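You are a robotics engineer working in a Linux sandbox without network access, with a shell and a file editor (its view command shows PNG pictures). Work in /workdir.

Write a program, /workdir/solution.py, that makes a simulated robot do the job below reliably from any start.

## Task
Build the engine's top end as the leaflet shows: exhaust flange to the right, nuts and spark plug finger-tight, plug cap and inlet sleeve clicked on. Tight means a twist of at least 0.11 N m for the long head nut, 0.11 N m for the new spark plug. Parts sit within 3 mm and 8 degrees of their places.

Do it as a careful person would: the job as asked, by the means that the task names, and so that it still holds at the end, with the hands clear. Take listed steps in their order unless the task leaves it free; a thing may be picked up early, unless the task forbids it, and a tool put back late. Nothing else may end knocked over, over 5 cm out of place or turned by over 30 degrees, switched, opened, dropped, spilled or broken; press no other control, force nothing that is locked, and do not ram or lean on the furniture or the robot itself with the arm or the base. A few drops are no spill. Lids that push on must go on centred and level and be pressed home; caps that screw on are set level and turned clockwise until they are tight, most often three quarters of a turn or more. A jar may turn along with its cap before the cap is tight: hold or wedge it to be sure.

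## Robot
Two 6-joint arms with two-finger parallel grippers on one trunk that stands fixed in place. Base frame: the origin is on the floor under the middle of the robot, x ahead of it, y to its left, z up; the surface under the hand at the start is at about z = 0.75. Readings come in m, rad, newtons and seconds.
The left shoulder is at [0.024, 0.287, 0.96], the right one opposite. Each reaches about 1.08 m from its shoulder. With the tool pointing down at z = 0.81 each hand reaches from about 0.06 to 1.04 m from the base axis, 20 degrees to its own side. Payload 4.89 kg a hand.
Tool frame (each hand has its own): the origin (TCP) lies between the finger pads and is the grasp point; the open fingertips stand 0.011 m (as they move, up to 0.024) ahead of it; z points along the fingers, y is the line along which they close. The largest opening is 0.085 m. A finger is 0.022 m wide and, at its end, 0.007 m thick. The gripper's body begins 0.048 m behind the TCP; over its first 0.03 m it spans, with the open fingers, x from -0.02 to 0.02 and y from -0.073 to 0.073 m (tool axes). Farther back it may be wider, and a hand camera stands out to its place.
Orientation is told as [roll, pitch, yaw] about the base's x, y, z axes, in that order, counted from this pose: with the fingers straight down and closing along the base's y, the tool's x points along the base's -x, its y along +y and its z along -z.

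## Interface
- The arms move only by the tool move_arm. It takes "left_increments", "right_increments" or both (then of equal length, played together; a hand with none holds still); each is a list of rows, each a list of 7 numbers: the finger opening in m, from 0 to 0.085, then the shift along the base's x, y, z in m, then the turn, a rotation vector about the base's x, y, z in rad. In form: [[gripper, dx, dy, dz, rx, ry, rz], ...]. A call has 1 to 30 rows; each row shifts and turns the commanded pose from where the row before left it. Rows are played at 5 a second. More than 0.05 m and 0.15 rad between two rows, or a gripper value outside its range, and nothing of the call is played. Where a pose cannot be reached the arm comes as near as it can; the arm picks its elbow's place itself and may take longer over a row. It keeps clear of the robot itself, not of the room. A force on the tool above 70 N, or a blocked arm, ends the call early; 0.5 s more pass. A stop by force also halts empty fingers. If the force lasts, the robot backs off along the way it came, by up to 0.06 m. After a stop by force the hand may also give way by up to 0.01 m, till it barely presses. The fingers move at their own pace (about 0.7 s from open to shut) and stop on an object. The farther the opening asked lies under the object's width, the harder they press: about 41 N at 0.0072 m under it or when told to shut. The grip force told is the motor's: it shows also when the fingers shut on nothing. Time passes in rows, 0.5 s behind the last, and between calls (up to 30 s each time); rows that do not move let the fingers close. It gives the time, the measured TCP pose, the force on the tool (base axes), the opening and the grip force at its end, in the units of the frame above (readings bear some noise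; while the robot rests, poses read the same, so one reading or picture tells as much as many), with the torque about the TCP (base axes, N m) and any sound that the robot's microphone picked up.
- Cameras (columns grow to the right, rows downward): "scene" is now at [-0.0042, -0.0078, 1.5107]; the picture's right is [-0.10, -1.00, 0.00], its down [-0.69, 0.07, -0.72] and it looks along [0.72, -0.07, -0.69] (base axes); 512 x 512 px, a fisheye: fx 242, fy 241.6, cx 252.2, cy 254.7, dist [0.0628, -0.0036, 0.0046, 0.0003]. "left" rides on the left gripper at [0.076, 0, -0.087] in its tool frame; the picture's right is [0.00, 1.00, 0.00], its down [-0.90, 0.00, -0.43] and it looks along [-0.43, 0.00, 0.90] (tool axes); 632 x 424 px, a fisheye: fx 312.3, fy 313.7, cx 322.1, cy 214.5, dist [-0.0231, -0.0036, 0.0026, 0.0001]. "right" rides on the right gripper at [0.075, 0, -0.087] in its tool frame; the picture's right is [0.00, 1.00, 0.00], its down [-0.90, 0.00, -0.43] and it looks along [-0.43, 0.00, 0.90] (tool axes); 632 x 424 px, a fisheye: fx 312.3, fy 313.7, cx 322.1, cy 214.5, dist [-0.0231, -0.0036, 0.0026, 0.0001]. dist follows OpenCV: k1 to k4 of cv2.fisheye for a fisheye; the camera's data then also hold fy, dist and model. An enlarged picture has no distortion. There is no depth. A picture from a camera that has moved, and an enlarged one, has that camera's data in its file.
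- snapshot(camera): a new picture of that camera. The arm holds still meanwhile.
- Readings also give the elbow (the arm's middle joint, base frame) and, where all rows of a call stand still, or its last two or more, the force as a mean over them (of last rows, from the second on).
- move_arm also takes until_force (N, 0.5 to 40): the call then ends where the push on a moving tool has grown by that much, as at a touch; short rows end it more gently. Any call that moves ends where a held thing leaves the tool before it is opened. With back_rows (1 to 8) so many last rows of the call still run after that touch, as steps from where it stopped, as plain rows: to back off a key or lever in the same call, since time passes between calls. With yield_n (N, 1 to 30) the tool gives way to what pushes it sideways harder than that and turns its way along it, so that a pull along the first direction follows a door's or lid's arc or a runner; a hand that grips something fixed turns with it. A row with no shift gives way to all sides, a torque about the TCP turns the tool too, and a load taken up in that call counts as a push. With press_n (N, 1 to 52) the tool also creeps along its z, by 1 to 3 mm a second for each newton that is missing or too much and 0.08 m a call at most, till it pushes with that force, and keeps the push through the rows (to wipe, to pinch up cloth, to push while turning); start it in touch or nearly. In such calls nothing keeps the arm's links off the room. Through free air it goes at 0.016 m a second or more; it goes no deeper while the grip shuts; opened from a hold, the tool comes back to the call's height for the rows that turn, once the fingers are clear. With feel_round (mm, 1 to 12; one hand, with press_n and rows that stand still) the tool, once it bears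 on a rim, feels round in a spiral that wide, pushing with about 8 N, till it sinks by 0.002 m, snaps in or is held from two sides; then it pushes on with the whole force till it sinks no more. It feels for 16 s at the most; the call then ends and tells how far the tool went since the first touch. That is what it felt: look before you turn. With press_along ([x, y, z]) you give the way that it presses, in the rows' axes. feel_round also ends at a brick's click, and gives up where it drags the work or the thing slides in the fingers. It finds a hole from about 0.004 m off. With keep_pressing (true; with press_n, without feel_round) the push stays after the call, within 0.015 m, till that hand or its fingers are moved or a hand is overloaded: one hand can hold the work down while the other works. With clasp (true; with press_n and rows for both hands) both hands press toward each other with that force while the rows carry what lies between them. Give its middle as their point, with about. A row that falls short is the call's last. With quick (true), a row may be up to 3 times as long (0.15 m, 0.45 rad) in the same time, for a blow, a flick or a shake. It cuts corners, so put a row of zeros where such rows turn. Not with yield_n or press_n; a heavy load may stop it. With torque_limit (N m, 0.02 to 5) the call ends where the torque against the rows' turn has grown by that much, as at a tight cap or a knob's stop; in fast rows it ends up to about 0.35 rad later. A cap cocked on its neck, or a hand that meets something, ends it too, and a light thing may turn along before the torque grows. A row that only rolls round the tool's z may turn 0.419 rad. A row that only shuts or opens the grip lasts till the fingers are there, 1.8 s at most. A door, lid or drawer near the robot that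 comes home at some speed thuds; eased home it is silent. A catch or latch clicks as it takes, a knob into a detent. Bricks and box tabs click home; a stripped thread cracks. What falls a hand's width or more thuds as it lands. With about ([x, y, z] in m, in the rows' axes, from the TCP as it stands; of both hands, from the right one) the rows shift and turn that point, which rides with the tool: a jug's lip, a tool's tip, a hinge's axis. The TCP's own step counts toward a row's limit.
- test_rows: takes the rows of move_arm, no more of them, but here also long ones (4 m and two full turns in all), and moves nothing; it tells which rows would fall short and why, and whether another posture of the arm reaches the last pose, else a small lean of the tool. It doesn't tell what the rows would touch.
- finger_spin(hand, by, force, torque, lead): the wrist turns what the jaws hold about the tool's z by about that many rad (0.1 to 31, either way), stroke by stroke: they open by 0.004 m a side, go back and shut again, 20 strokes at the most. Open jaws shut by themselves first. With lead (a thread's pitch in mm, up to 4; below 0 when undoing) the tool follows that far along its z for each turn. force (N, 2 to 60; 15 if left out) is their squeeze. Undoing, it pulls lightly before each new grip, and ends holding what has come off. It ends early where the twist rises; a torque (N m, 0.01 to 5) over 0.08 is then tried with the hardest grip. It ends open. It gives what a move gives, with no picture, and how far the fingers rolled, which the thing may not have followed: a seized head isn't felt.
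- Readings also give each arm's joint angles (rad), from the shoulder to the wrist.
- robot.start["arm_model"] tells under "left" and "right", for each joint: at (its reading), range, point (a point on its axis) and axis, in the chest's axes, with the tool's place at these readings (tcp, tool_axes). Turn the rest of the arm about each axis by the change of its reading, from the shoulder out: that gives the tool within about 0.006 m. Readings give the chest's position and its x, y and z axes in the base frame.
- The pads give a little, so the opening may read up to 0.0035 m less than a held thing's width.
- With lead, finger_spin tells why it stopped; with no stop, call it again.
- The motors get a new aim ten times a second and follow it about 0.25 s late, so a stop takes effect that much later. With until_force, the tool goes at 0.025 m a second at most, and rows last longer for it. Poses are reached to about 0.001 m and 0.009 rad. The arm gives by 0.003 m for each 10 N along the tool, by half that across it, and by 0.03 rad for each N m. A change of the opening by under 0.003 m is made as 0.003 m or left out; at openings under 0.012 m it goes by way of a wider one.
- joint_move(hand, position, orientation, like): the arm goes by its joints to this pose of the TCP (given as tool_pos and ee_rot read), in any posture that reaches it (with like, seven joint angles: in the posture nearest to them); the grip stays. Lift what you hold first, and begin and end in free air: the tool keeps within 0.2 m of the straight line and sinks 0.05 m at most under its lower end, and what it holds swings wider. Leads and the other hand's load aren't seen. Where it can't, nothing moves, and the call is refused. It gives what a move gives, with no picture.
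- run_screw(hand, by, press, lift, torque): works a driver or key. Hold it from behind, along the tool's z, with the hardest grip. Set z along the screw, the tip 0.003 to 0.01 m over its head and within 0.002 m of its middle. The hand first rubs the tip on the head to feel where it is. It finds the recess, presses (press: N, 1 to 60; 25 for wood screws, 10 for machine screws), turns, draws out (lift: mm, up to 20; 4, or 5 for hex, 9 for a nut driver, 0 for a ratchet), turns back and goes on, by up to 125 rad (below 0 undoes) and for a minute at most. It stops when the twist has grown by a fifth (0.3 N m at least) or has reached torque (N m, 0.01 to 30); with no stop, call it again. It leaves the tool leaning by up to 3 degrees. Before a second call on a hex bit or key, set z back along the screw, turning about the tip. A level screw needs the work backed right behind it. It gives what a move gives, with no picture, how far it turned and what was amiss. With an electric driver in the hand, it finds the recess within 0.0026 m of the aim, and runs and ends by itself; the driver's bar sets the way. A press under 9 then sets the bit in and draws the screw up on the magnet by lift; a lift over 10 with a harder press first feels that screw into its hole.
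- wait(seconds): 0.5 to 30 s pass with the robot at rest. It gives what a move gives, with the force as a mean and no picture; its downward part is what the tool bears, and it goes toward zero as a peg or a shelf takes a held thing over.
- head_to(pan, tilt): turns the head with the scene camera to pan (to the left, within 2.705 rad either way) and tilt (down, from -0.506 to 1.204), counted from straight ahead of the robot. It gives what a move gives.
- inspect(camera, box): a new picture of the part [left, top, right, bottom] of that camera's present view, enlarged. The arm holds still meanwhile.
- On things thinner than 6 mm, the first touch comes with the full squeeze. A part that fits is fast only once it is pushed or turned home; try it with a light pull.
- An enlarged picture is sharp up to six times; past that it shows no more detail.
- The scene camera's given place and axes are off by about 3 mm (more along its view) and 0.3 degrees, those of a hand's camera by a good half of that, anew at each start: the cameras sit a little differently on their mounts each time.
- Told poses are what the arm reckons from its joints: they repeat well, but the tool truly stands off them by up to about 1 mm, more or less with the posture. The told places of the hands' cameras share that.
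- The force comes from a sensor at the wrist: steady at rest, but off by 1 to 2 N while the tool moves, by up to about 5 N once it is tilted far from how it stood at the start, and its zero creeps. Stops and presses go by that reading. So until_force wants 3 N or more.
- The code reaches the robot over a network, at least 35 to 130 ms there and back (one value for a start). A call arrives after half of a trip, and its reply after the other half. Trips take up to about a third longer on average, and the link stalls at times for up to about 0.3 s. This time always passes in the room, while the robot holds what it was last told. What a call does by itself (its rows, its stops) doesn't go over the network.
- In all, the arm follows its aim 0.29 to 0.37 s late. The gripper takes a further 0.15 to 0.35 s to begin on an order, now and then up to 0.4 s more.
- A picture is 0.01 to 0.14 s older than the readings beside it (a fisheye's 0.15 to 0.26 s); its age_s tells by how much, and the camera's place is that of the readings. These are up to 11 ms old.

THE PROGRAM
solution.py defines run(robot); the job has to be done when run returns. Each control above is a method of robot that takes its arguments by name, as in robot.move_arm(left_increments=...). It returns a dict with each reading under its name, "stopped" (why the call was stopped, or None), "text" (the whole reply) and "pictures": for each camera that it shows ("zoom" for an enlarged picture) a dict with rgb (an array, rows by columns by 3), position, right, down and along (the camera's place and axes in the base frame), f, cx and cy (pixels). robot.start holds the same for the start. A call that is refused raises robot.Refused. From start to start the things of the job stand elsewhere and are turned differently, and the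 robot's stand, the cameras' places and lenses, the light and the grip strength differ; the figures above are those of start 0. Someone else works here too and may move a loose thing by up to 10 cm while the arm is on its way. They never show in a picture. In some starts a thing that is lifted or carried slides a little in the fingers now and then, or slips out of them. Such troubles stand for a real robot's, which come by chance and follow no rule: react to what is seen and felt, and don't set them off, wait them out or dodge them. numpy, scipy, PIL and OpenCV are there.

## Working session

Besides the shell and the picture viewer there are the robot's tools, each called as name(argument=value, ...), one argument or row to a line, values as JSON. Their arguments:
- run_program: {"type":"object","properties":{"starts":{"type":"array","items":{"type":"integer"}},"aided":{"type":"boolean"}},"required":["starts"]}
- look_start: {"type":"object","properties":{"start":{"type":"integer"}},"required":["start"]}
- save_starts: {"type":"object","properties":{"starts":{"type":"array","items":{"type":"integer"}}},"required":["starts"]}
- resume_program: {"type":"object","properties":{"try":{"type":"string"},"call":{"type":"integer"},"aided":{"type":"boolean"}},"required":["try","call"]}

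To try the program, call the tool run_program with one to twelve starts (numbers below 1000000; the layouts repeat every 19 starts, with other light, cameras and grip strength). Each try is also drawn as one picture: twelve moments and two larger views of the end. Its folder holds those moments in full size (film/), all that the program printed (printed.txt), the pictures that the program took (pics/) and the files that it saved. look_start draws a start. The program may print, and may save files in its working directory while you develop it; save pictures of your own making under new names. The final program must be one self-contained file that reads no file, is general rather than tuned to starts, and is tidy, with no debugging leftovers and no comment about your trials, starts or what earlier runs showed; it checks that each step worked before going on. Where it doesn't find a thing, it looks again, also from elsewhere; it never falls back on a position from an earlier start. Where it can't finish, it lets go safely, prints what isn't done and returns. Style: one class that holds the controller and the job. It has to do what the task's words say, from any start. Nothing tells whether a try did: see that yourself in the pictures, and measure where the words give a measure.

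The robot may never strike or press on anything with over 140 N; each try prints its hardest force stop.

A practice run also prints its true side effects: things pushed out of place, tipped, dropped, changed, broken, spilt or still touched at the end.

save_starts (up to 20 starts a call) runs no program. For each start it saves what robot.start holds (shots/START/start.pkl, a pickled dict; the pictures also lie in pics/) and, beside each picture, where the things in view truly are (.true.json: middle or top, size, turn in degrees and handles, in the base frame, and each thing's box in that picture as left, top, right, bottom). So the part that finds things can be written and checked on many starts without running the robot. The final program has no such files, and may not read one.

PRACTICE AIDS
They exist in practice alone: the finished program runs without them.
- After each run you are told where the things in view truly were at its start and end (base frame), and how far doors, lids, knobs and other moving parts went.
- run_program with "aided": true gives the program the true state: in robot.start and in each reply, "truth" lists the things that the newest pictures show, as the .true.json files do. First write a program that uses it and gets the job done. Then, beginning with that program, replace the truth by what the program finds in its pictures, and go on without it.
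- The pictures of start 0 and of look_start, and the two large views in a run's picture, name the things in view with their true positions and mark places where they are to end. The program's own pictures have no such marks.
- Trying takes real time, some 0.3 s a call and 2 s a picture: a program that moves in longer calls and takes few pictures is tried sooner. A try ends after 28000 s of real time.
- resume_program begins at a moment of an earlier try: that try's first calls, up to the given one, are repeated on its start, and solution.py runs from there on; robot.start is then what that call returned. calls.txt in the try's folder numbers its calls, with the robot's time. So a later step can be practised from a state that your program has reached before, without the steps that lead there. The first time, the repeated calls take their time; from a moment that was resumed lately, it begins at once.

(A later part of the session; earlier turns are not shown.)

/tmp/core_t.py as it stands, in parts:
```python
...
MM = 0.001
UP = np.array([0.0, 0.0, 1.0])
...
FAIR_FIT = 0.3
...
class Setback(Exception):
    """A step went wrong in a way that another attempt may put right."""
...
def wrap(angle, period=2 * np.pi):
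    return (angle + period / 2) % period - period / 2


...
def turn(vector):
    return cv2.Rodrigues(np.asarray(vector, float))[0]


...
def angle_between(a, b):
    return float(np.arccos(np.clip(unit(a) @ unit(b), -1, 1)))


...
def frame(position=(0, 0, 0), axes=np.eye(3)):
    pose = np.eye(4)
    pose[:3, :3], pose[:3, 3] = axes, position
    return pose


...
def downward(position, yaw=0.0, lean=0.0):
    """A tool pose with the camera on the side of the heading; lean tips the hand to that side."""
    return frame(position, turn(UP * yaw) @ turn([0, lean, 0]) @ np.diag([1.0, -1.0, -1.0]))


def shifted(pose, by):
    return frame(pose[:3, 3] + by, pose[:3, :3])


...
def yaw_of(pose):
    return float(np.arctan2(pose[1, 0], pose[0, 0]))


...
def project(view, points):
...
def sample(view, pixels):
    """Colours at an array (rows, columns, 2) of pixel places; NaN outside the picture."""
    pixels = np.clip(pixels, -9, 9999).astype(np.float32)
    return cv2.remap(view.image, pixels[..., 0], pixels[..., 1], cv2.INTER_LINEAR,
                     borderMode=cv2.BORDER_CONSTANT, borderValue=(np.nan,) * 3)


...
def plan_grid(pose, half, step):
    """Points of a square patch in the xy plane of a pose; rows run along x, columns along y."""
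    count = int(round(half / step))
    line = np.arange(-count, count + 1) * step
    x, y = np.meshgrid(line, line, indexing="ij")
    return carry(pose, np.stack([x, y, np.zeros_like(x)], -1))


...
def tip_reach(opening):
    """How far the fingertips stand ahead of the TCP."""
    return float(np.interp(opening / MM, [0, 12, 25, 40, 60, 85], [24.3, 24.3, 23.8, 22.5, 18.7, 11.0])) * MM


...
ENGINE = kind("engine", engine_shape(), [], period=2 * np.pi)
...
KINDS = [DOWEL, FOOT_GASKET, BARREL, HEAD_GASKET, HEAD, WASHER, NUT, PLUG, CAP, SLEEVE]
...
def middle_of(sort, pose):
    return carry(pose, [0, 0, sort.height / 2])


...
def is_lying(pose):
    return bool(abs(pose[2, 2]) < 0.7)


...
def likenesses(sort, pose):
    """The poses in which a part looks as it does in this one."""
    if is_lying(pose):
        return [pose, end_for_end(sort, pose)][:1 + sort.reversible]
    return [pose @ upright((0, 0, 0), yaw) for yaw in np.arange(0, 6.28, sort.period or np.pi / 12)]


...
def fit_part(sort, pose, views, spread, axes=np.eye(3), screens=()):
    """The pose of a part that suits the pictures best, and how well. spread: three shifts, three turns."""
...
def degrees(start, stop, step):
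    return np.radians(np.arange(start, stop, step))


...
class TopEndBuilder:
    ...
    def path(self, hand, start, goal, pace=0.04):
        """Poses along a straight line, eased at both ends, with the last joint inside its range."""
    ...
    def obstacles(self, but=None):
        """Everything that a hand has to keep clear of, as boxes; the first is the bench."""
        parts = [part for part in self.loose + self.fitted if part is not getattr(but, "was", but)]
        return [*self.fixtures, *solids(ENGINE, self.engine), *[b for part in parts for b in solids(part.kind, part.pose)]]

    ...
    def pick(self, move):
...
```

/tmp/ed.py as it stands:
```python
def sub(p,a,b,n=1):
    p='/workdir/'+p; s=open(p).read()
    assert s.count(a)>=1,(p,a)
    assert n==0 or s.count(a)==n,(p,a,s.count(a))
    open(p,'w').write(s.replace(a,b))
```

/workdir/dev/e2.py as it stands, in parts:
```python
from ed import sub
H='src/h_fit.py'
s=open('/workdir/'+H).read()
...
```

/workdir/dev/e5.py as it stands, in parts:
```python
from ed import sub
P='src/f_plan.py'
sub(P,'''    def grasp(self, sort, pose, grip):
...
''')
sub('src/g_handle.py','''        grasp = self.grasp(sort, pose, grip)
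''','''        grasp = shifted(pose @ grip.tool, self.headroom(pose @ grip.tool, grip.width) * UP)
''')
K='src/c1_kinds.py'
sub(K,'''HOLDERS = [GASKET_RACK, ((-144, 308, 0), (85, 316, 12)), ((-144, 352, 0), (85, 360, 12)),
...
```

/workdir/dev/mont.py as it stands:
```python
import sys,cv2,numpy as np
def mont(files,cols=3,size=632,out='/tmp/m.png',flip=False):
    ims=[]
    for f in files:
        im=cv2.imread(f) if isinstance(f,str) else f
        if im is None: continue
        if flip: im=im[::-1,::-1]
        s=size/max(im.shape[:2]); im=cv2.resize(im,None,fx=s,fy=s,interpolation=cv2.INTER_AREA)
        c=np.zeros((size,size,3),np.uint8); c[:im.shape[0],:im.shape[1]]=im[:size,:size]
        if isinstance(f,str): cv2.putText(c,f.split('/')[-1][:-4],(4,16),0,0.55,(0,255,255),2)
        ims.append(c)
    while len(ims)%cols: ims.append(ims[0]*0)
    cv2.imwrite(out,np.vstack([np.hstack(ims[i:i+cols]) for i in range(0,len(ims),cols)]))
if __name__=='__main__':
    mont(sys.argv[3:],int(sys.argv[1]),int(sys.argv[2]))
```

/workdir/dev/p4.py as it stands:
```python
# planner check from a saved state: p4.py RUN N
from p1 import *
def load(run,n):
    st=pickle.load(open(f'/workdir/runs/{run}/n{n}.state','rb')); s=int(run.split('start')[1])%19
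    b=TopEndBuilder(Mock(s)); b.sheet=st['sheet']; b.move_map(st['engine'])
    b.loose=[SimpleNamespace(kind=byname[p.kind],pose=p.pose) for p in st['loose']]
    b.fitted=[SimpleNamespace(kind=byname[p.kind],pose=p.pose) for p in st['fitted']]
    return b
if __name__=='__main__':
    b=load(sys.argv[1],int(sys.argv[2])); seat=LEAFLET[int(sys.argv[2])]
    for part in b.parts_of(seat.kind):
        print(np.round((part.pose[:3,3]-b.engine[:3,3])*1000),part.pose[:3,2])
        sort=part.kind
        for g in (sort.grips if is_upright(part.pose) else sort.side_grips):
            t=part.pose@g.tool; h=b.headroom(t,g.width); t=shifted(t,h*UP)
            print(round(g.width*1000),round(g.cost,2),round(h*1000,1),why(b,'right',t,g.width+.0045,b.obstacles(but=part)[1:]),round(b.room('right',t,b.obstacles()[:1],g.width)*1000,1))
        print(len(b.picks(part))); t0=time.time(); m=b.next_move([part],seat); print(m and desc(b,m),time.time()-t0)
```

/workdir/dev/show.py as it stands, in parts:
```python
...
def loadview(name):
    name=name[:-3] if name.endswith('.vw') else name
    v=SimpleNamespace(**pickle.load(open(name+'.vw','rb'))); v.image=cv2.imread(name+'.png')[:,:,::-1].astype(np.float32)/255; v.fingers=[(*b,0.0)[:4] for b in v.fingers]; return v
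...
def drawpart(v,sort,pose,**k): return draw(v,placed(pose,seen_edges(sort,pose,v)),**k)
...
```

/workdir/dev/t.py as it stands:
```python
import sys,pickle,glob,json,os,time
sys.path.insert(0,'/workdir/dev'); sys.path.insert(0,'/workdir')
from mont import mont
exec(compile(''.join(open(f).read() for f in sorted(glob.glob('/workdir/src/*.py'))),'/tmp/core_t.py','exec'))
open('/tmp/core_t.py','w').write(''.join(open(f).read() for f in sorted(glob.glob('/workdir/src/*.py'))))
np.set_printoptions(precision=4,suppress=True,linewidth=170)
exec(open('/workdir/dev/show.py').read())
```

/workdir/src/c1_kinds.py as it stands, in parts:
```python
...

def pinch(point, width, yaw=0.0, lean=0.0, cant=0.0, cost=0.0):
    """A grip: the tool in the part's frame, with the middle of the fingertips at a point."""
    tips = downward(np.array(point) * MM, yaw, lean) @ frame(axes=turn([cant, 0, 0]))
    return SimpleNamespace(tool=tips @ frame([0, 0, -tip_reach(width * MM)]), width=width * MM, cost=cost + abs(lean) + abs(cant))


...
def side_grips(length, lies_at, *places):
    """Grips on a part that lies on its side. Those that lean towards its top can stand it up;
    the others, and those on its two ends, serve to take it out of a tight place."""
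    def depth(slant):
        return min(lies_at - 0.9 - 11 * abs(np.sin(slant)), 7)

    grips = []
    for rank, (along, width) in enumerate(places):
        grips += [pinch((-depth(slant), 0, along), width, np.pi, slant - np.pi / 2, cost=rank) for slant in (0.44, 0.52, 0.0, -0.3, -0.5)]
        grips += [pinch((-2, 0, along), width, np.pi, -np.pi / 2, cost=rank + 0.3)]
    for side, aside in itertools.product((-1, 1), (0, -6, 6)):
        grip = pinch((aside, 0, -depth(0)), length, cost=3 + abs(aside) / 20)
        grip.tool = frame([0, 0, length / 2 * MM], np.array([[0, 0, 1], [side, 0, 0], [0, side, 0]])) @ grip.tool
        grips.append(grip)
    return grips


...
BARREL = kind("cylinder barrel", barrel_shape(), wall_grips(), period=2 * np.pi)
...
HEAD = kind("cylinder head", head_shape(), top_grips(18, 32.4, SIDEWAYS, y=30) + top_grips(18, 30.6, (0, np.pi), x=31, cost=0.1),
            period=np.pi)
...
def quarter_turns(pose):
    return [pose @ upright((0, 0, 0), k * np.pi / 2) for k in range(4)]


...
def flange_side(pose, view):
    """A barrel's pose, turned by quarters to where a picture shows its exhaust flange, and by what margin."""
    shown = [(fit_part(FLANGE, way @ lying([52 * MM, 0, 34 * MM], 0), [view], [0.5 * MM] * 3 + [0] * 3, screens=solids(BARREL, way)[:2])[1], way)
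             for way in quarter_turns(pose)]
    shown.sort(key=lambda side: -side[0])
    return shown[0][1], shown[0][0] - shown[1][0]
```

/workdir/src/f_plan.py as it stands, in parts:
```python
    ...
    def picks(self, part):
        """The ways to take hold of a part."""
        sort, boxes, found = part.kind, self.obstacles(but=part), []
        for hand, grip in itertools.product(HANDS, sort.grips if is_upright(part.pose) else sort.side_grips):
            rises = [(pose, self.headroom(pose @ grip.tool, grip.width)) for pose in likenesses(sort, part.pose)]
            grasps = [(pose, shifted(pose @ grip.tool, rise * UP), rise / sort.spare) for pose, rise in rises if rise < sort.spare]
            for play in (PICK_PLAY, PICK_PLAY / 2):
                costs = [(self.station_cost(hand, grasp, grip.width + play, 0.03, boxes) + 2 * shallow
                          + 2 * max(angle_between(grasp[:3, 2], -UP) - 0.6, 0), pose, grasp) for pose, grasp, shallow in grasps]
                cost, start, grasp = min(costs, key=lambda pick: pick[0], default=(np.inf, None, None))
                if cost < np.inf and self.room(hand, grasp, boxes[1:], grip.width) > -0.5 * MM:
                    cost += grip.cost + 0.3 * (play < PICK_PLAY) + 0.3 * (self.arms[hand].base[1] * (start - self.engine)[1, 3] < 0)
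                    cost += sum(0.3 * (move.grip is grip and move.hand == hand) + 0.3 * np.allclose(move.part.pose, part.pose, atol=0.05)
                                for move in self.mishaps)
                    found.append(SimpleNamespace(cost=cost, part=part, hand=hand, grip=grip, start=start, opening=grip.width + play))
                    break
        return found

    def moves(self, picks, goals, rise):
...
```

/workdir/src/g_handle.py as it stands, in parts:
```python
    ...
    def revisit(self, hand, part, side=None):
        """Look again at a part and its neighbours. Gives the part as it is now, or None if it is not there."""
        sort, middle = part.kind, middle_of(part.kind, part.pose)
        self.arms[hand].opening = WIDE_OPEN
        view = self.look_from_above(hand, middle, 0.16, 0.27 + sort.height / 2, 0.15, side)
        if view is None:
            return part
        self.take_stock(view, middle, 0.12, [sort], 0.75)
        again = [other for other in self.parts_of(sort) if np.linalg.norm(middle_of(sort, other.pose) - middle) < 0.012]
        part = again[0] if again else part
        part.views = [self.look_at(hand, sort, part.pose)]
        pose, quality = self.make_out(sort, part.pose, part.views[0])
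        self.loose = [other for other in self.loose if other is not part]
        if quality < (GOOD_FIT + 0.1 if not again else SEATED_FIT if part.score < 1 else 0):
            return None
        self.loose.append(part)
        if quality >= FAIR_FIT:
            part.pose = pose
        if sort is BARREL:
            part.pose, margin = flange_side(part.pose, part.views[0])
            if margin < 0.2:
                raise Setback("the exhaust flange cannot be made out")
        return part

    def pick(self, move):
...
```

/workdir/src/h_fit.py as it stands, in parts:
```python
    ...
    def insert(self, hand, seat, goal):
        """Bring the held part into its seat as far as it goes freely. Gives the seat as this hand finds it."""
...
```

View /tmp/m.png

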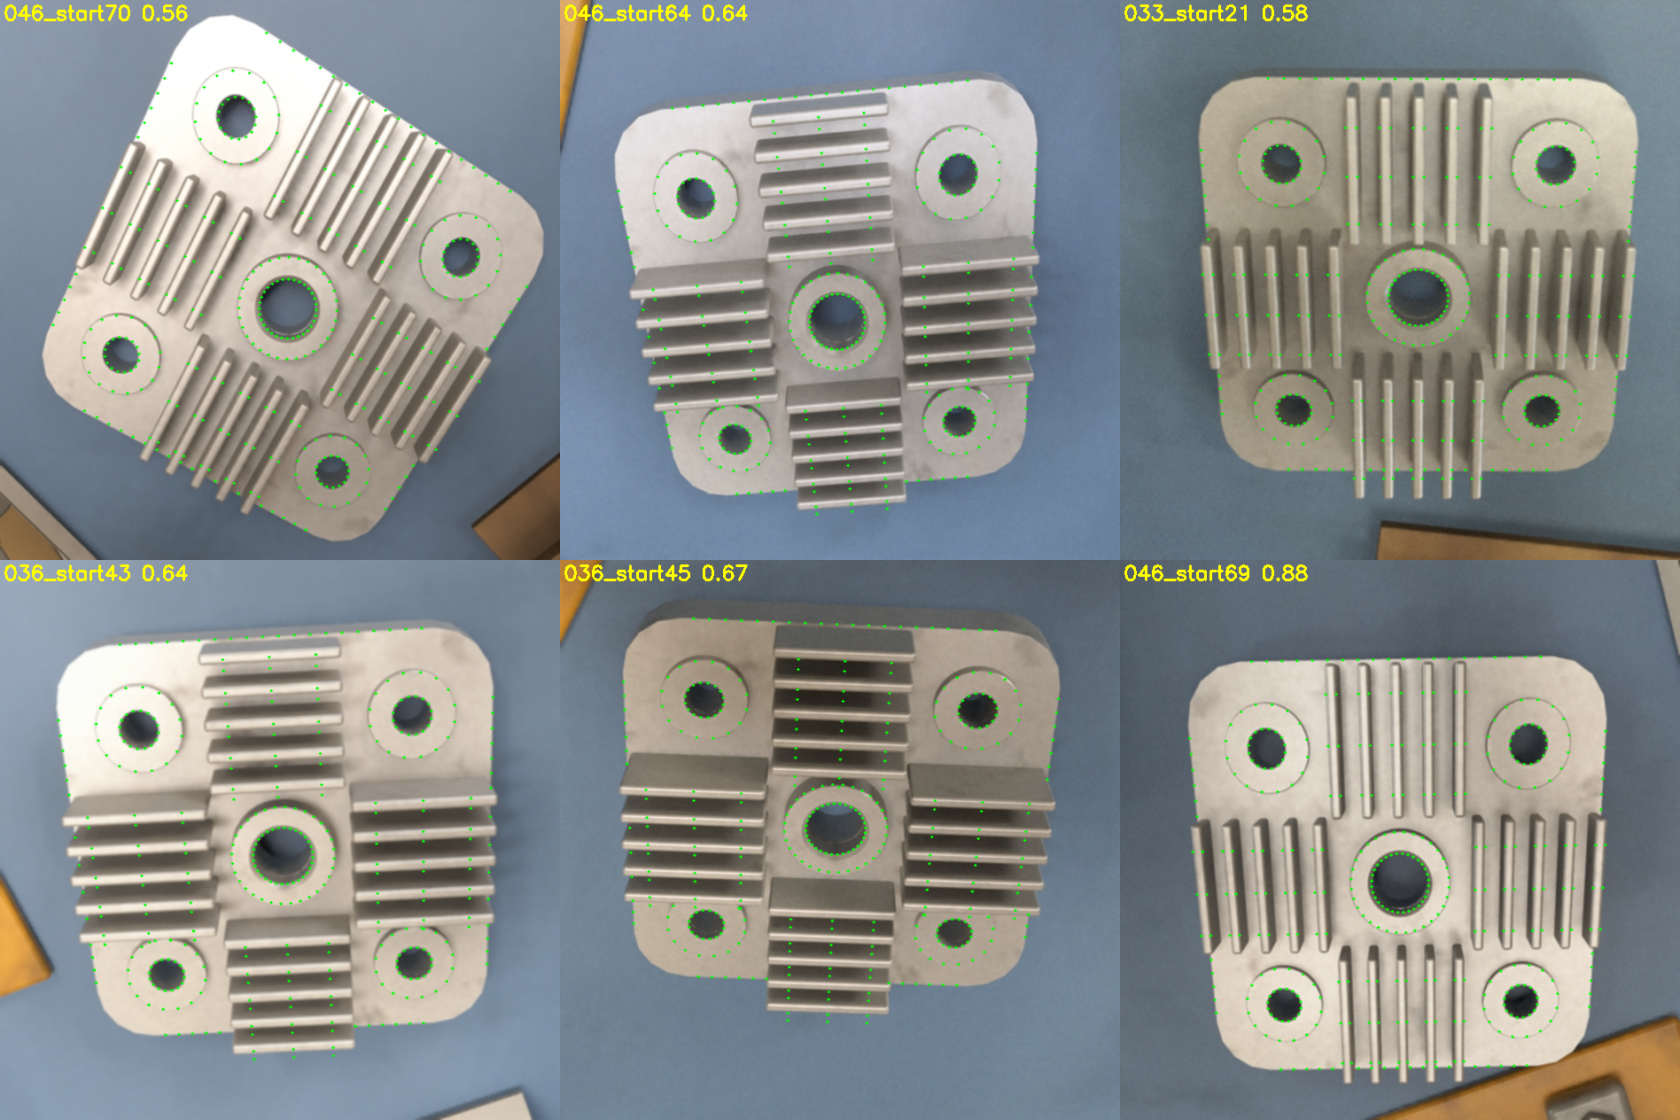

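```bash
cd /workdir && python3 - <<'EOF'
import sys; sys.path.insert(0,'/workdir/dev')
from ed import sub
sub('src/c1_kinds.py','''    return shown[0][1], shown[0][0] - shown[1][0]
''','''    return shown[0][1], shown[0][0] - shown[1][0]


def fin_side(pose, view):
    """A head's pose, turned by a quarter if a picture shows its fins running the other way, and by what margin."""
    spots = np.vstack([plan_grid(way @ frame([34 * MM, 0, 27 * MM]), 10 * MM, MM) for way in quarter_turns(pose)])
    steps = [np.nan_to_num(abs(sample(view, project(view, spots + by)) - sample(view, project(view, spots - by)))).sum()
             for by in 0.8 * MM * pose[:3, :2].T]
    return quarter_turns(pose)[np.argmax(steps)], np.ptp(steps) / (sum(steps) + 1)


def right_way_round(sort, pose, view):
    return flange_side(pose, view) if sort is BARREL else fin_side(pose, view) if sort is HEAD else (pose, 1.0)
''')
sub('src/g_handle.py','''        if quality >= FAIR_FIT:
            part.pose = pose
        if sort is BARREL:
            part.pose, margin = flange_side(part.pose, part.views[0])
            if margin < 0.2:
                raise Setback("the exhaust flange cannot be made out")
        return part
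''','''        part.pose, margin = right_way_round(sort, pose if quality >= FAIR_FIT else part.pose, part.views[0])
        if margin < 0.2:
            raise Setback(f"it is unclear which way round the {sort.name} lies")
        return part
''')
sub('src/h_fit.py','''            if sort is BARREL:
                turned, margin = flange_side(pose, view)
                pose = turned if margin > 0.15 else pose
''','''            turned, margin = right_way_round(sort, pose, view)
            pose = turned if margin > 0.15 else pose
''')
EOF
cd dev; cat > f3.py <<'EOF'
from t import *
for d in ['/workdir/runs/046_start70','/workdir/runs/046_start69','/workdir/runs/046_start63']:
    out=[]
    for f in sorted(glob.glob(d+'/*_head_*.fit')):
        F=pickle.load(open(f,'rb'))
        if F['kind']!='cylinder head' or F['q']<.4 or 'engine_in' in f or 'check' in f: continue
        v=loadview(d+'/'+F['view']); p,m=right_way_round(HEAD,F['end'],v); out.append(f"{os.path.basename(f)[:3]}:{np.degrees(wrap(yaw_of(p)-yaw_of(F['end']))):.0f}/{m:.2f}")
    print(*out)
EOF
python3 f3.py; awk '/===== 13/,/===== 14/' ../runs/046_start67/printed.txt | grep -v "fit \|stock" | cut -c1-170 | head -70
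```

```text
104:0/0.91 106:90/0.90 107:90/0.66 117:90/0.94 118:90/0.94 119:90/0.94 125:90/0.91 126:90/0.91 127:90/0.91 133:90/0.91 134:90/0.91 135:90/0.91
090:0/0.88 091:90/0.88 092:0/0.51 098:0/0.79
088:0/0.88 089:90/0.88 090:0/0.53 096:0/0.80
===== 13 long head nut
  pick long head nut right at [ -97.2 -106.5    6.5] lean 30 w 15/24 cost 3.0 -> (array([ -49.6, -220.1,    0. ]), '')
1396.8 #463 r until_force=6: tcp [-109.  -103.4   30.6] F [-0.5 -1.5 -1.4] gap 24.5/0.0 
1400.6 #465 r jaws 3.0: tcp [-108.4 -102.9   36.8] F [ 0.7 -1.5  9.6] gap 7.6/36.7 
1402.0 #466 r : tcp [-109.2 -102.8   57.5] part [ -86.5 -109.2   26.9] F [-0.4 -1.4 -1.2] gap 2.2/0.0 stopped in row 4 (right hand): the held thing left the tool
Trying again: the right arm stopped in row 4 (right hand): the held thing left the tool; the commanded pose is now the measured one.
1405.0 #468 r jaws 18.0: tcp [-109.2 -102.8   57.6] part [ -86.5 -109.2   27. ] F [-0.3 -1.5 -1.6] gap 18.0/0.0 
  pick long head nut right at [ -96.8 -106.2    6.5] lean 25 w 15/24 cost 3.4 -> (array([ -49.6, -220.1,    0. ]), '')
1421.7 #478 r until_force=6: tcp [-106.7 -103.9   30.9] F [-0.1 -1.5 -0.5] gap 24.1/0.1 
1425.5 #480 r jaws 3.0: tcp [-106.  -104.    36.7] F [ 0.2 -2.7 10.7] gap 7.6/37.6 
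1426.9 #481 r : tcp [-106.7 -104.1   55.3] part [ -86.  -109.1   24.9] F [-1.  -1.6 -1.2] gap 2.2/0.1 stopped in row 4 (right hand): the held thing left the tool
Trying again: the right arm stopped in row 4 (right hand): the held thing left the tool; the commanded pose is now the measured one.
1429.8 #483 r jaws 18.0: tcp [-106.7 -104.    55.4] part [ -86. -109.   25.] F [-0.9 -1.6 -1.5] gap 18.0/0.0 
  pick long head nut right at [ -96.6 -106.5    6.5] lean 30 w 15/24 cost 3.9 -> (array([ -49.6, -220.1,    0. ]), '')
1447.4 #493 r until_force=6: tcp [-108.5 -103.3   30.8] F [-0.4 -1.7 -1.1] gap 24.1/0.1 
1450.8 #495 r jaws 3.0: tcp [-107.9 -103.1   36.8] F [-3.1 -2.8 10.5] gap 7.6/26.8 
1452.2 #496 r : tcp [-108.6 -103.4   56. ] part [ -86.  -109.3   25.3] F [-0.4 -1.5 -1.6] gap 2.2/0.1 stopped in row 4 (right hand): the held thing left the tool
Trying again: the right arm stopped in row 4 (right hand): the held thing left the tool; the commanded pose is now the measured one.
1455.4 #498 r jaws 18.0: tcp [-108.5 -103.3   56.2] part [ -85.9 -109.3   25.5] F [-0.7 -1.8 -1.6] gap 18.0/0.1 
  pick long head nut right at [ -96.3 -106.6    6.4] lean 25 w 15/24 cost 4.3 -> (array([ -49.6, -220.1,    0. ]), '')
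1472.6 #508 r until_force=6: tcp [-106.1 -103.7   31. ] F [-0.7 -1.4 -0.4] gap 23.8/0.0 
1475.8 #510 r jaws 3.0: tcp [-105.5 -104.1   36.8] F [-0.1 -2.2 11.3] gap 7.6/34.5 
1477.0 #511 r : tcp [-106.6 -103.7   55.5] part [ -85.9 -108.6   24.9] F [-0.2 -1.5 -0.9] gap 2.2/0.0 stopped in row 4 (right hand): the held thing left the tool
Trying again: the right arm stopped in row 4 (right hand): the held thing left the tool; the commanded pose is now the measured one.
1480.2 #513 r jaws 18.0: tcp [-106.3 -103.6   55.6] part [ -85.6 -108.5   25. ] F [-0.1 -1.7 -1.4] gap 18.0/0.1 
  pick long head nut right at [ -96.4 -106.5    6.5] lean 30 w 15/24 cost 4.8 -> (array([ -49.6, -220.1,    0. ]), '')
1497.4 #523 r until_force=6: tcp [-108.3 -103.8   30.7] F [-0.7 -1.8 -1.3] gap 24.1/0.1 
1500.8 #525 r jaws 3.0: tcp [-107.5 -103.9   36.8] F [-2.6 -2.5 10.3] gap 7.6/31.3 
1502.1 #526 r : tcp [-108.4 -104.1   56.4] part [ -85.5 -109.3   25.9] F [-0.3 -2.  -1.5] gap 2.2/0.0 stopped in row 4 (right hand): the held thing left the tool
Trying again: the right arm stopped in row 4 (right hand): the held thing left the tool; the commanded pose is now the measured one.
1505.1 #528 r jaws 18.0: tcp [-108.4 -104.1   56.4] part [ -85.5 -109.3   25.9] F [-0.3 -2.  -1.9] gap 18.0/0.1 
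  pick long head nut right at [ -95.7 -106.1    6.4] lean 25 w 15/24 cost 5.2 -> (array([ -49.6, -220.1,    0. ]), '')
1522.0 #538 r until_force=6: tcp [-105.7 -103.4   30.5] F [ 0.3 -1.6 -0.3] gap 24.1/0.0 
1525.2 #540 r jaws 3.0: tcp [-105.4 -103.1   36.9] F [-0.4 -1.6 11.8] gap 7.6/18.0 
1526.6 #541 r : tcp [-105.3 -103.1   57.1] part [ -84.  -108.8   26.4] F [-0.2 -2.1 -1.8] gap 2.2/0.1 stopped in row 4 (right hand): the held thing left the tool
Trying again: the right arm stopped in row 4 (right hand): the held thing left the tool; the commanded pose is now the measured one.
1529.5 #543 r jaws 18.0: tcp [-105.3 -103.2   57.3] part [ -84.  -108.9   26.6] F [ 0.1 -2.2 -1.9] gap 18.0/0.1 
  pick long head nut right at [ -95.7 -106.3    6.4] lean 30 w 15/24 cost 5.7 -> (array([ -49.6, -220.1,    0. ]), '')
1546.8 #553 r until_force=6: tcp [-107.5 -102.8   30.4] F [-0.2 -1.1 -1.1] gap 24.5/0.0 
1550.5 #555 r jaws 3.0: tcp [-106.6 -103.    37.1] F [-2.4 -2.8 10.1] gap 7.6/36.6 
1551.8 #556 r : tcp [-107.7 -102.8   57.2] part [ -85.2 -108.6   26.3] F [-0.5 -1.7 -1.5] gap 2.2/0.1 stopped in row 4 (right hand): the held thing left the tool
Trying again: the right arm stopped in row 4 (right hand): the held thing left the tool; the commanded pose is now the measured one.
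1554.8 #558 r jaws 18.0: tcp [-107.8 -102.8   57.1] part [ -85.3 -108.7   26.2] F [-0.3 -1.7 -1.7] gap 18.0/0.1 
  pick long head nut right at [ -95.3 -106.1    6.4] lean 25 w 15/24 cost 6.1 -> (array([ -49.6, -220.1,    0. ]), '')
1572.0 #568 r until_force=6: tcp [-105.1 -103.1   31.1] F [-0.1 -1.7 -0.5] gap 24.5/0.0 
1575.8 #570 r jaws 3.0: tcp [-104.7 -103.1   36.8] F [ 0.2 -2.4 10.8] gap 7.6/36.9 
1577.1 #571 r : tcp [-105.7 -103.1   55.5] part [ -84.9 -108.8   25. ] F [-0.3 -1.8 -1.7] gap 2.2/0.1 stopped in row 4 (right hand): the held thing left the tool
Trying again: the right arm stopped in row 4 (right hand): the held thing left the tool; the commanded pose is now the measured one.
1580.1 #573 r jaws 18.0: tcp [-105.6 -103.2   55.6] part [ -84.8 -109.    25.1] F [-0.3 -1.9 -1.5] gap 18.0/0.0 
  pick long head nut right at [ -95.4 -105.8    6.5] lean 30 w 15/24 cost 6.6 -> (array([ -49.6, -220.1,    0. ]), '')
1597.8 #583 r until_force=6: tcp [-106.8 -102.5   30.4] F [-0.3 -2.3  0.3] gap 24.1/0.0 
1600.9 #585 r jaws 3.0: tcp [-106.5 -102.2   36.9] F [-1.4 -2.5 10.8] gap 7.6/17.2 
1602.3 #586 r : tcp [-107.  -102.4   57.1] part [ -84.3 -108.8   26.4] F [ 0.  -2.3 -1.4] gap 2.5/0.0 stopped in row 4 (right hand): the held thing left the tool
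Trying again: the right arm stopped in row 4 (right hand): the held thing left the tool; the commanded pose is now the measured one.
1605.3 #588 r jaws 18.0: tcp [-107.  -102.4   57.1] part [ -84.3 -108.8   26.5] F [ 0.2 -2.2 -1.6] gap 17.6/0.1 
  pick long head nut right at [ -95.1 -105.5    6.4] lean 25 w 15/24 cost 7.0 -> (array([ -49.6, -220.1,    0. ]), '')
1622.5 #598 r until_force=6: tcp [-104.8 -102.1   31.2] F [-0.6 -1.6 -0.9] gap 23.8/0.0 
1625.7 #600 r jaws 3.0: tcp [-104.8 -102.1   32.7] F [-0.4 -1.8  2.3] gap 13.3/35.7 
1638.6 #606 r until_force=3: tcp [ -42.9 -245.3   20.6] part [ -50.  -220.3   -1.6] F [1.  3.2 1.1] gap 13.3/35.5 stopped in row 10 (right hand): FORCE
1641.8 #608 r jaws 18.3: tcp [ -42.8 -245.1   21.5] part [ -50.  -220.1   -0.7] F [ 1.   3.2 -0.3] gap 18.0/0.1 
  pick long head nut right at [ -49.6 -220.4   12. ] lean 0 w 13/22 cost 0.3 -> seat
1656.9 #616 r until_force=6: tcp [ -49.5 -220.6   38.5] F [-0.7 -1.1  0.1] gap 22.0/0.0 
1659.8 #618 r jaws 1.0: tcp [ -49.5 -220.6   38.5] F [-0.9 -1.1  0.3] gap 13.3/41.8 
1674.9 #627 r settled [-0.5 -0.3 -0.3]: tcp [ 31.5 -32.2 193.7] part [ 31.5 -32.6 155.2] F [-0.9 -0.9 -0.3] gap 13.0/41.9 
1677.1 #628 r until_force=5: tcp [ 32.1 -31.7 185.7] part [ 32.2 -32.  147.2] F [-0.2 -0.6  0.5] gap 13.0/41.6 stopped in row 6 (right hand): FORCE
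1742.7 #630 r spin: tcp [ 32.6 -32.  182.6] part [ 32.2 -31.8 144.1] F [-0.5 -1.1 -0.4] gap 20.2/0.1 fingers rolled: 19.722 | strokes: 7
1807.4 #633 r spin: tcp [ 31.8 -31.6 177.9] F [-0.5 -1.2 -1.1] gap 20.2/0.0 fingers rolled: 15.708 | strokes: 6
1833.1 #635 r spin: tcp [ 32.2 -32.1 177.7] F [-0.6 -0.9 -0.7] gap 20.2/0.0 fingers rolled: 2.199 | strokes: 3 | stopped: the twist at the wrist rose to the torque asked 
  SEAT long head nut (array([ 0. , -0.3,  1.9]), np.float64(0.5))
STATE n14 call 639 clock 1844.2
```

```bash
cd /workdir && python3 - <<'EOF'
import sys; sys.path.insert(0,'/workdir/dev')
from ed import sub
sub('src/c1_kinds.py','''def pinch(point, width, yaw=0.0, lean=0.0, cant=0.0, cost=0.0):
    """A grip: the tool in the part's frame, with the middle of the fingertips at a point."""
    tips = downward(np.array(point) * MM, yaw, lean) @ frame(axes=turn([cant, 0, 0]))
    return SimpleNamespace(tool=tips @ frame([0, 0, -tip_reach(width * MM)]), width=width * MM, cost=cost + abs(lean) + abs(cant))
''','''def pinch(point, width, yaw=0.0, lean=0.0, cant=0.0, cost=0.0, spare=np.inf):
    """A grip: the tool in the part's frame, with the middle of the fingertips at a point. It fails if raised by spare."""
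    tips = downward(np.array(point) * MM, yaw, lean) @ frame(axes=turn([cant, 0, 0]))
    return SimpleNamespace(tool=tips @ frame([0, 0, -tip_reach(width * MM)]), width=width * MM, spare=spare * MM,
                           cost=cost + abs(lean) + abs(cant))
''')
sub('src/c1_kinds.py','''        grips += [pinch((-depth(slant), 0, along), width, np.pi, slant - np.pi / 2, cost=rank) for slant in (0.44, 0.52, 0.0, -0.3, -0.5)]
''','''        grips += [pinch((-depth(slant), 0, along), width, np.pi, slant - np.pi / 2, cost=rank, spare=depth(slant) + 2)
                  for slant in (0.44, 0.52, 0.0, -0.3, -0.5)]
''')
sub('src/f_plan.py','''            grasps = [(pose, shifted(pose @ grip.tool, rise * UP), rise / sort.spare) for pose, rise in rises if rise < sort.spare]
''','''            spare = min(sort.spare, grip.spare)
            grasps = [(pose, shifted(pose @ grip.tool, rise * UP), rise / spare) for pose, rise in rises if rise < spare]
''')
sub('src/f_plan.py','''        """The ways to take hold of a part."""
        sort, boxes, found = part.kind, self.obstacles(but=part), []
''','''        """The ways to take hold of a part. A grip that has failed twice on it as it lies is left out while there are others."""
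        sort, boxes, found = part.kind, self.obstacles(but=part), []
        failed = [move.grip for move in self.mishaps if np.allclose(move.part.pose, part.pose, atol=0.05)]
''')
sub('src/f_plan.py','''                    cost += sum(0.3 * (move.grip is grip and move.hand == hand) + 0.3 * np.allclose(move.part.pose, part.pose, atol=0.05)
                                for move in self.mishaps)
                    found.append(SimpleNamespace(cost=cost, part=part, hand=hand, grip=grip, start=start, opening=grip.width + play))
                    break
        return found
''','''                    cost += 0.3 * (len(failed) + sum(move.grip is grip and move.hand == hand for move in self.mishaps))
                    found.append(SimpleNamespace(cost=cost, part=part, hand=hand, grip=grip, start=start, opening=grip.width + play))
                    break
        return [pick for pick in found if sum(pick.grip is grip for grip in failed) < 2] or found
''')
EOF
cd dev; python3 p4.py 046_start67 13; awk '/===== 1 /,/===== 2/' ../runs/046_start61/printed.txt | cut -c1-170 | head -60; python3 ov.py 046_start61 3 520 46 47 51 52 45 50
```

```text
[ -87. -111.    6.] [-0.9781  0.2079  0.    ]
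15 1.13 3.0 room 1.6 ball ('hand', array([ 8., 13., 21.,  4.])) box 10 at [-15.  -0.   2.] half [93. 96.  2.] 5.1
15 1.05 3.0 room 1.7 ball ('hand', array([ 8., 13., 21.,  4.])) box 10 at [-15.  -0.   2.] half [93. 96.  2.] 5.2
15 1.57 3.0 room 0.5 ball ('hand', array([ 0., 13., 21.,  4.])) box 10 at [-15.  -0.   2.] half [93. 96.  2.] 3.9
15 1.87 3.0 room -6.0 ball ('hand', array([ -5.,  64., -71.,  11.])) box 38 at [ 0.  0. 82.] half [52. 52. 32.] 4.8
15 2.07 3.0 room -8.7 ball ('hand', array([  5.,  64., -71.,  11.])) box 38 at [ 0.  0. 82.] half [52. 52. 32.] 5.1
15 1.87 0 room 1.1 ball ('hand', array([ 0., 13., 21.,  4.])) box 10 at [-15.  -0.   2.] half [93. 96.  2.] 4.5
24 3.0 3.0 room 4.1 ball ('hand', array([-8., 18., 20.,  4.])) box 10 at [-15.  -0.   2.] half [93. 96.  2.] 3.9
24 3.3 3.0 room 1.3 ball ('hand', array([ -8., -18.,  20.,   4.])) box 10 at [-15.  -0.   2.] half [93. 96.  2.] 3.9
24 3.3 0 room 5.8 ball ('hand', array([  8., -18.,  20.,   4.])) box 1 at [ -54. -149.    1.] half [89. 15.  2.] 0.9
24 3.0 3.0 room 4.1 ball ('hand', array([  8., -18.,  20.,   4.])) box 10 at [-15.  -0.   2.] half [93. 96.  2.] 3.9
24 3.3 0 room 5.8 ball ('hand', array([-8., 18., 20.,  4.])) box 1 at [ -54. -149.    1.] half [89. 15.  2.] 0.9
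24 3.3 3.0 room 1.3 ball ('hand', array([ 8., 18., 20.,  4.])) box 10 at [-15.  -0.   2.] half [93. 96.  2.] 3.9
10
r c2.3 w15/24 [0d r-0.3 s233]>[0d r0.1 s206] [ -38. -220.] LYING 0.7329416275024414
===== 1 hollow dowel
    stock 045 at [-107. -175.] + washer[-125, -147]1.4 dowel[-53, -212]1.3 - nut[-51, -212]2.3
    fit 046_dowel_measure q 0.34 d [-0.   1.  -0.1] t [-0.4  0.   0. ]
  pick hollow dowel right at [-108.6 -172.2    5.7] lean 30 w 12/20 cost 1.8 -> (array([-110.2, -199.9,    0. ]), '')
    fit 047_dowel_measure q 0.35 d [-0.2 -1.4  1.1] t [ 0.9 -0.  -0. ]
 240.9 #94 r until_force=6: tcp [ -95.6 -181.2   28.2] F [-0.5 -0.9  0.5] gap 20.3/0.0 
 243.9 #96 r jaws -0.5: tcp [ -94.  -182.3   31.4] F [ 1.6 -2.7  7.5] gap 0.0/33.6 
Trying again: the fingers did not close on the hollow dowel.
 247.1 #98 r jaws 14.5: tcp [ -94.  -182.5   31.7] F [-0.1 -1.1 -0.5] gap 14.8/0.0 
    stock 048 at [ -53. -212.] + nut[-52, -213]1.5 - dowel[-53, -212]1.3 washer[-83, -147]1.1
    fit 049_dowel_measure q 0.48 d [ 2.6 -0.3  0.1] t [-0.  0.  0.]
    stock 050 at [-108. -171.] + dowel[-52, -212]1.3 washer[-83, -147]1.0 - nut[-52, -213]1.5
    fit 051_dowel_measure q 0.44 d [-0.  -1.2 -0.9] t [0.7 0.  0. ]
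  pick hollow dowel right at [-110.  -170.3    5.7] lean 25 w 12/20 cost 1.9 -> (array([-110.2, -199.9,    0. ]), '')
    fit 052_dowel_measure q 0.48 d [ 0.   0.8 -0.1] t [-0.4  0.  -0. ]
 276.8 #110 r until_force=6: tcp [-103.3 -181.6   28. ] F [ 0.1 -0.7  0.3] gap 20.3/0.0 
 279.6 #112 r jaws -0.5: tcp [-103.2 -182.    28.5] F [ 0.5 -1.1  2.2] gap 10.8/44.4 
 280.9 #113 r : tcp [-104.  -181.8   56.1] part [-115.6 -163.6   33.3] F [ 0.1 -1.2 -0.7] gap 0.0/35.7 stopped in row 5 (right hand): the held thing left the tool
Trying again: the right arm stopped in row 5 (right hand): the held thing left the tool; the commanded pose is now the measured one.
 283.8 #115 r jaws 14.5: tcp [-103.8 -181.8   56. ] part [-115.4 -163.6   33.2] F [-0.1 -1.2 -0.7] gap 14.8/0.1 
    stock 053 at [ -52. -212.] + nut[-52, -212]1.3 - washer[-124, -147]1.5 dowel[-52, -212]1.3 washer[-83, -147]1.0
    fit 054_dowel_measure q 0.61 d [ 1.5 -0.1  0.1] t [-0.  0. -0.]
    stock 055 at [ -52. -212.] + washer[-81, -147]1.3 -
    stock 056 at [ -80. -260.] + nut[0, -242]1.5 nut[52, -202]1.2 -
    stock 057 at [ 100. -260.] + - nut[0, -242]1.5 washer[15, -148]1.5 nut[52, -202]1.2
    stock 058 at [100. -60.] + washer[14, -148]1.4 -
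    stock 059 at [-80. -60.] + nut[50, -190]1.1 nut[-59, -202]1.1 -
    stock 060 at [ -81. -460.] + -
    stock 061 at [  99. -460.] + -
    stock 062 at [100. 170.] + -
    stock 063 at [100. 330.] + -
    stock 064 at [-80. 330.] + -
    stock 065 at [-80. 170.] + -
    stock 066 at [ -52. -212.] + - nut[50, -190]1.1 nut[-59, -202]1.1
    stock 067 at [-100. -210.] + nut[0, -240]1.4 -
    stock 068 at [-100. -410.] + -
    stock 069 at [ 120. -410.] + -
    stock 070 at [ 120. -210.] + - nut[0, -240]1.4 washer[15, -148]1.5
    stock 071 at [120. -10.] + washer[16, -148]1.9 -
    stock 072 at [-100.  -10.] + -
    stock 073 at [-100.  220.] + -
    stock 074 at [-100.  380.] + -
    stock 075 at [120. 380.] + -
    stock 076 at [120. 220.] + -
    stock 077 at [ -52. -212.] + nut[56, -203]1.7 -
    stock 078 at [-120. -260.] + -
    stock 079 at [-120.  -60.] + -
    stock 080 at [140. -60.] + -
    stock 081 at [ 140. -260.] + - nut[56, -203]1.7
    stock 082 at [ 139. -460.] + -
    stock 083 at [-121. -460.] + -
    stock 084 at [-120.  170.] + -
    stock 085 at [-120.  330.] + -
    stock 086 at [140. 330.] + -
    stock 087 at [140. 170.] + -
    stock 088 at [ -52. -212.] + - washer[-31, -148]1.7 washer[-82, -148]1.3
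    stock 089 at [-140. -210.] + washer[-32, -149]1.9 nut[0, -238]1.3 washer[-82, -149]1.4 dowelL[-132, -127]0.8 -
    stock 090 at [-140.  -10.] + - dowelL[-132, -127]0.8
    stock 091 at [160. -10.] + -
    stock 092 at [ 160. -210.] + -
```

View /tmp/m.png

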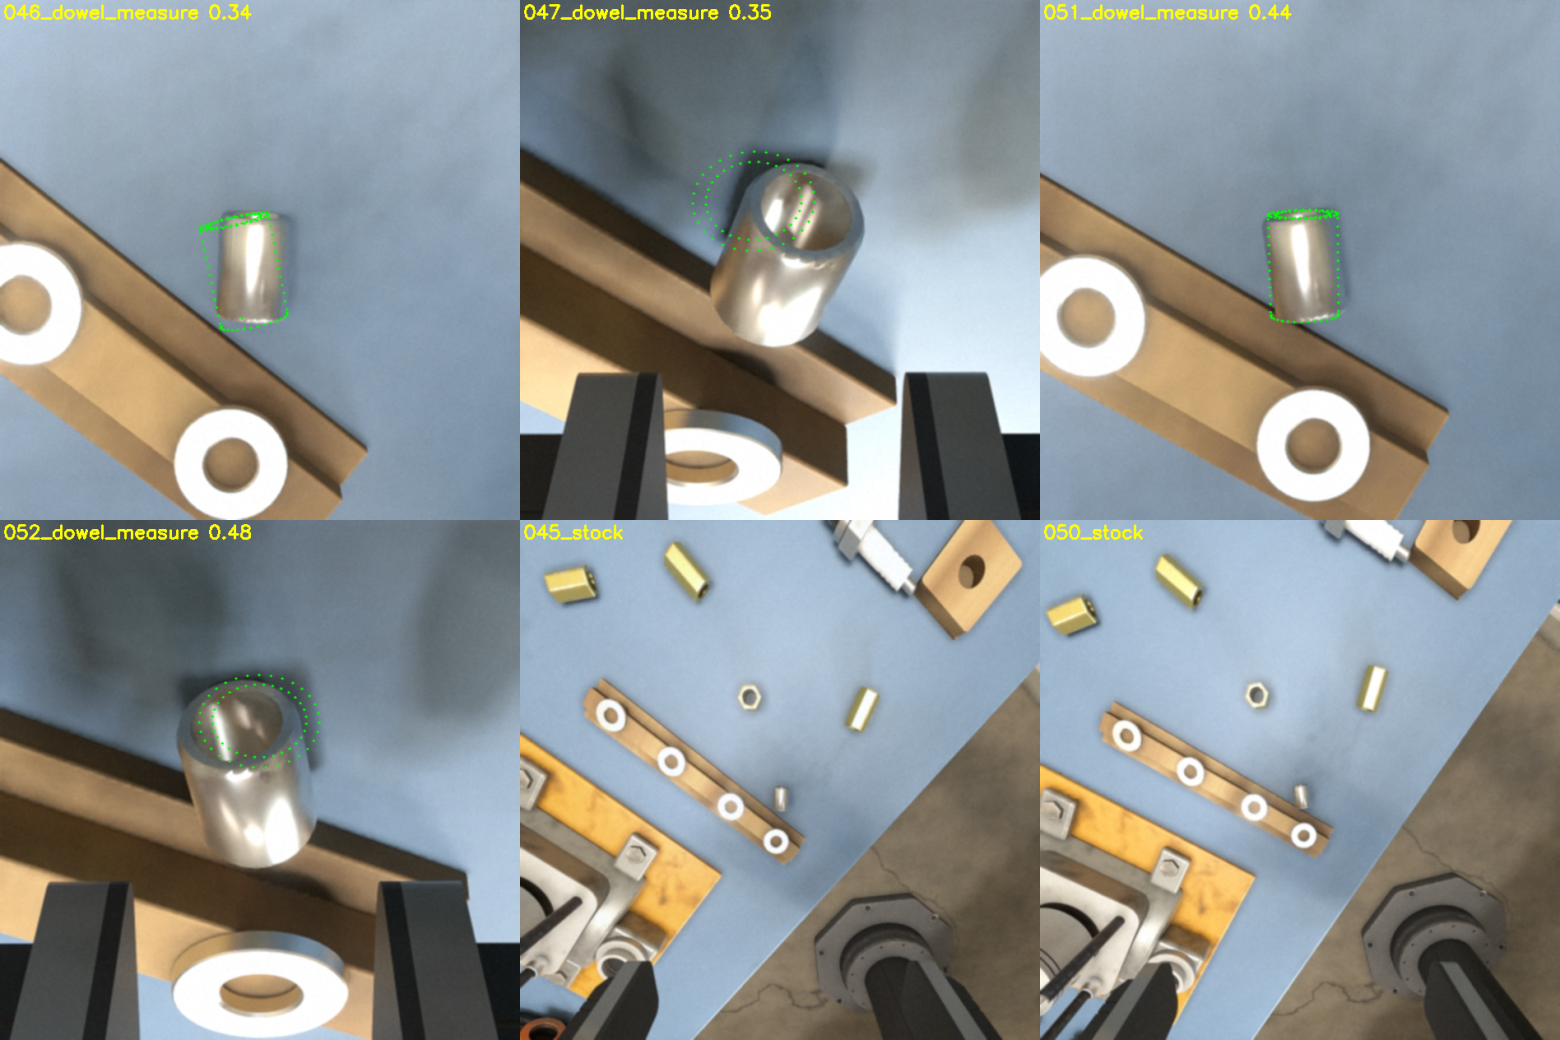

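```bash
cd /workdir/dev && cat > f4.py <<'EOF'
from t import *
by={k.name:k for k in KINDS+[ENGINE]}
import sys
ims=[]
for d in sorted(glob.glob('/workdir/runs/0[234]*')):
    fs=[(f,pickle.load(open(f,'rb'))) for f in sorted(glob.glob(d+'/*_dowel_measure.fit'))]
    fs=[(f,F) for f,F in fs if is_lying(F['start'])]
    prev=None
    for f,F in fs:
        v=loadview(d+'/'+F['view']); K=by[F['kind']]; st=F['start']
        far=np.linalg.norm(v.pose[:3,3]-st[:3,3])>.2
        if far:
            p,q=fit_part(K,st,[v],[.4*MM,1.2*MM,1.2*MM,.15,0,0],st[:3,:3]); prev=(v,p)
            print(os.path.basename(d),os.path.basename(f)[:3],f"far  old {F['q']:.2f} new {q:.2f}",np.round(st[:3,:3].T@(middle_of(K,p)-middle_of(K,F['end']))*1000,1),round(np.degrees(angle_between(p[:3,2],F['end'][:3,2])),1))
        elif prev:
            s0=max(likenesses(K,prev[1]),key=lambda p:p[:3,2]@st[:3,2])
            p2,q2=fit_part(K,s0,[prev[0],v],[.6*MM,1.5*MM,1.5*MM,.1,0,0],s0[:3,:3])
            p,q=fit_part(K,p2,[v],[.4*MM,1.2*MM,1.2*MM,.04,0,0],s0[:3,:3])
            p1,q1=fit_part(K,s0,[v],[.4*MM,1.2*MM,1.2*MM,.04,0,0],s0[:3,:3])
            print(os.path.basename(d),os.path.basename(f)[:3],f"near old {F['q']:.2f} single {q1:.2f} both {q2:.2f} then {q:.2f}",np.round(st[:3,:3].T@(middle_of(K,p)-middle_of(K,F['end']))*1000,1),np.round(st[:3,:3].T@(middle_of(K,p1)-middle_of(K,p))*1000,1),round(np.degrees(angle_between(p[:3,2],F['end'][:3,2])),1))
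        else: continue
        im=drawpart(v,K,p); cv2.putText(im,os.path.basename(d)+' '+os.path.basename(f)[:3],(4,22),0,.75,(0,255,255),2); ims.append(im)
print(len(ims)); mont(ims[-18:],6,300)
EOF
python3 f4.py
```

```text
027_start5 039 far  old 0.56 new 0.59 [0. 0. 0.] 1.6
027_start5 040 near old 0.94 single 0.95 both 0.74 then 0.90 [0.4 0.2 0.5] [-0.4 -0.  -0.5] 1.7
046_start61 046 far  old 0.34 new 0.65 [-0.  -1.5 -0.5] 14.2
046_start61 047 near old 0.35 single 0.89 both 0.71 then 0.85 [ 0.6  2.8 -0.7] [-0.4 -0.  -0.6] 15.1
046_start61 051 far  old 0.44 new 0.63 [ 0.   0.2 -0. ] 8.0
046_start61 052 near old 0.48 single 0.79 both 0.72 then 0.79 [ 0.4 -0.9 -0.2] [-0.4 -0.  -0.4] 8.9
046_start64 028 far  old 0.62 new 0.55 [ 0.   0.4 -0. ] 3.6
046_start64 029 near old 0.92 single 0.87 both 0.61 then 0.90 [ 0.5 -0.7  0.8] [-0.5  0.2 -0.7] 5.0
8
```

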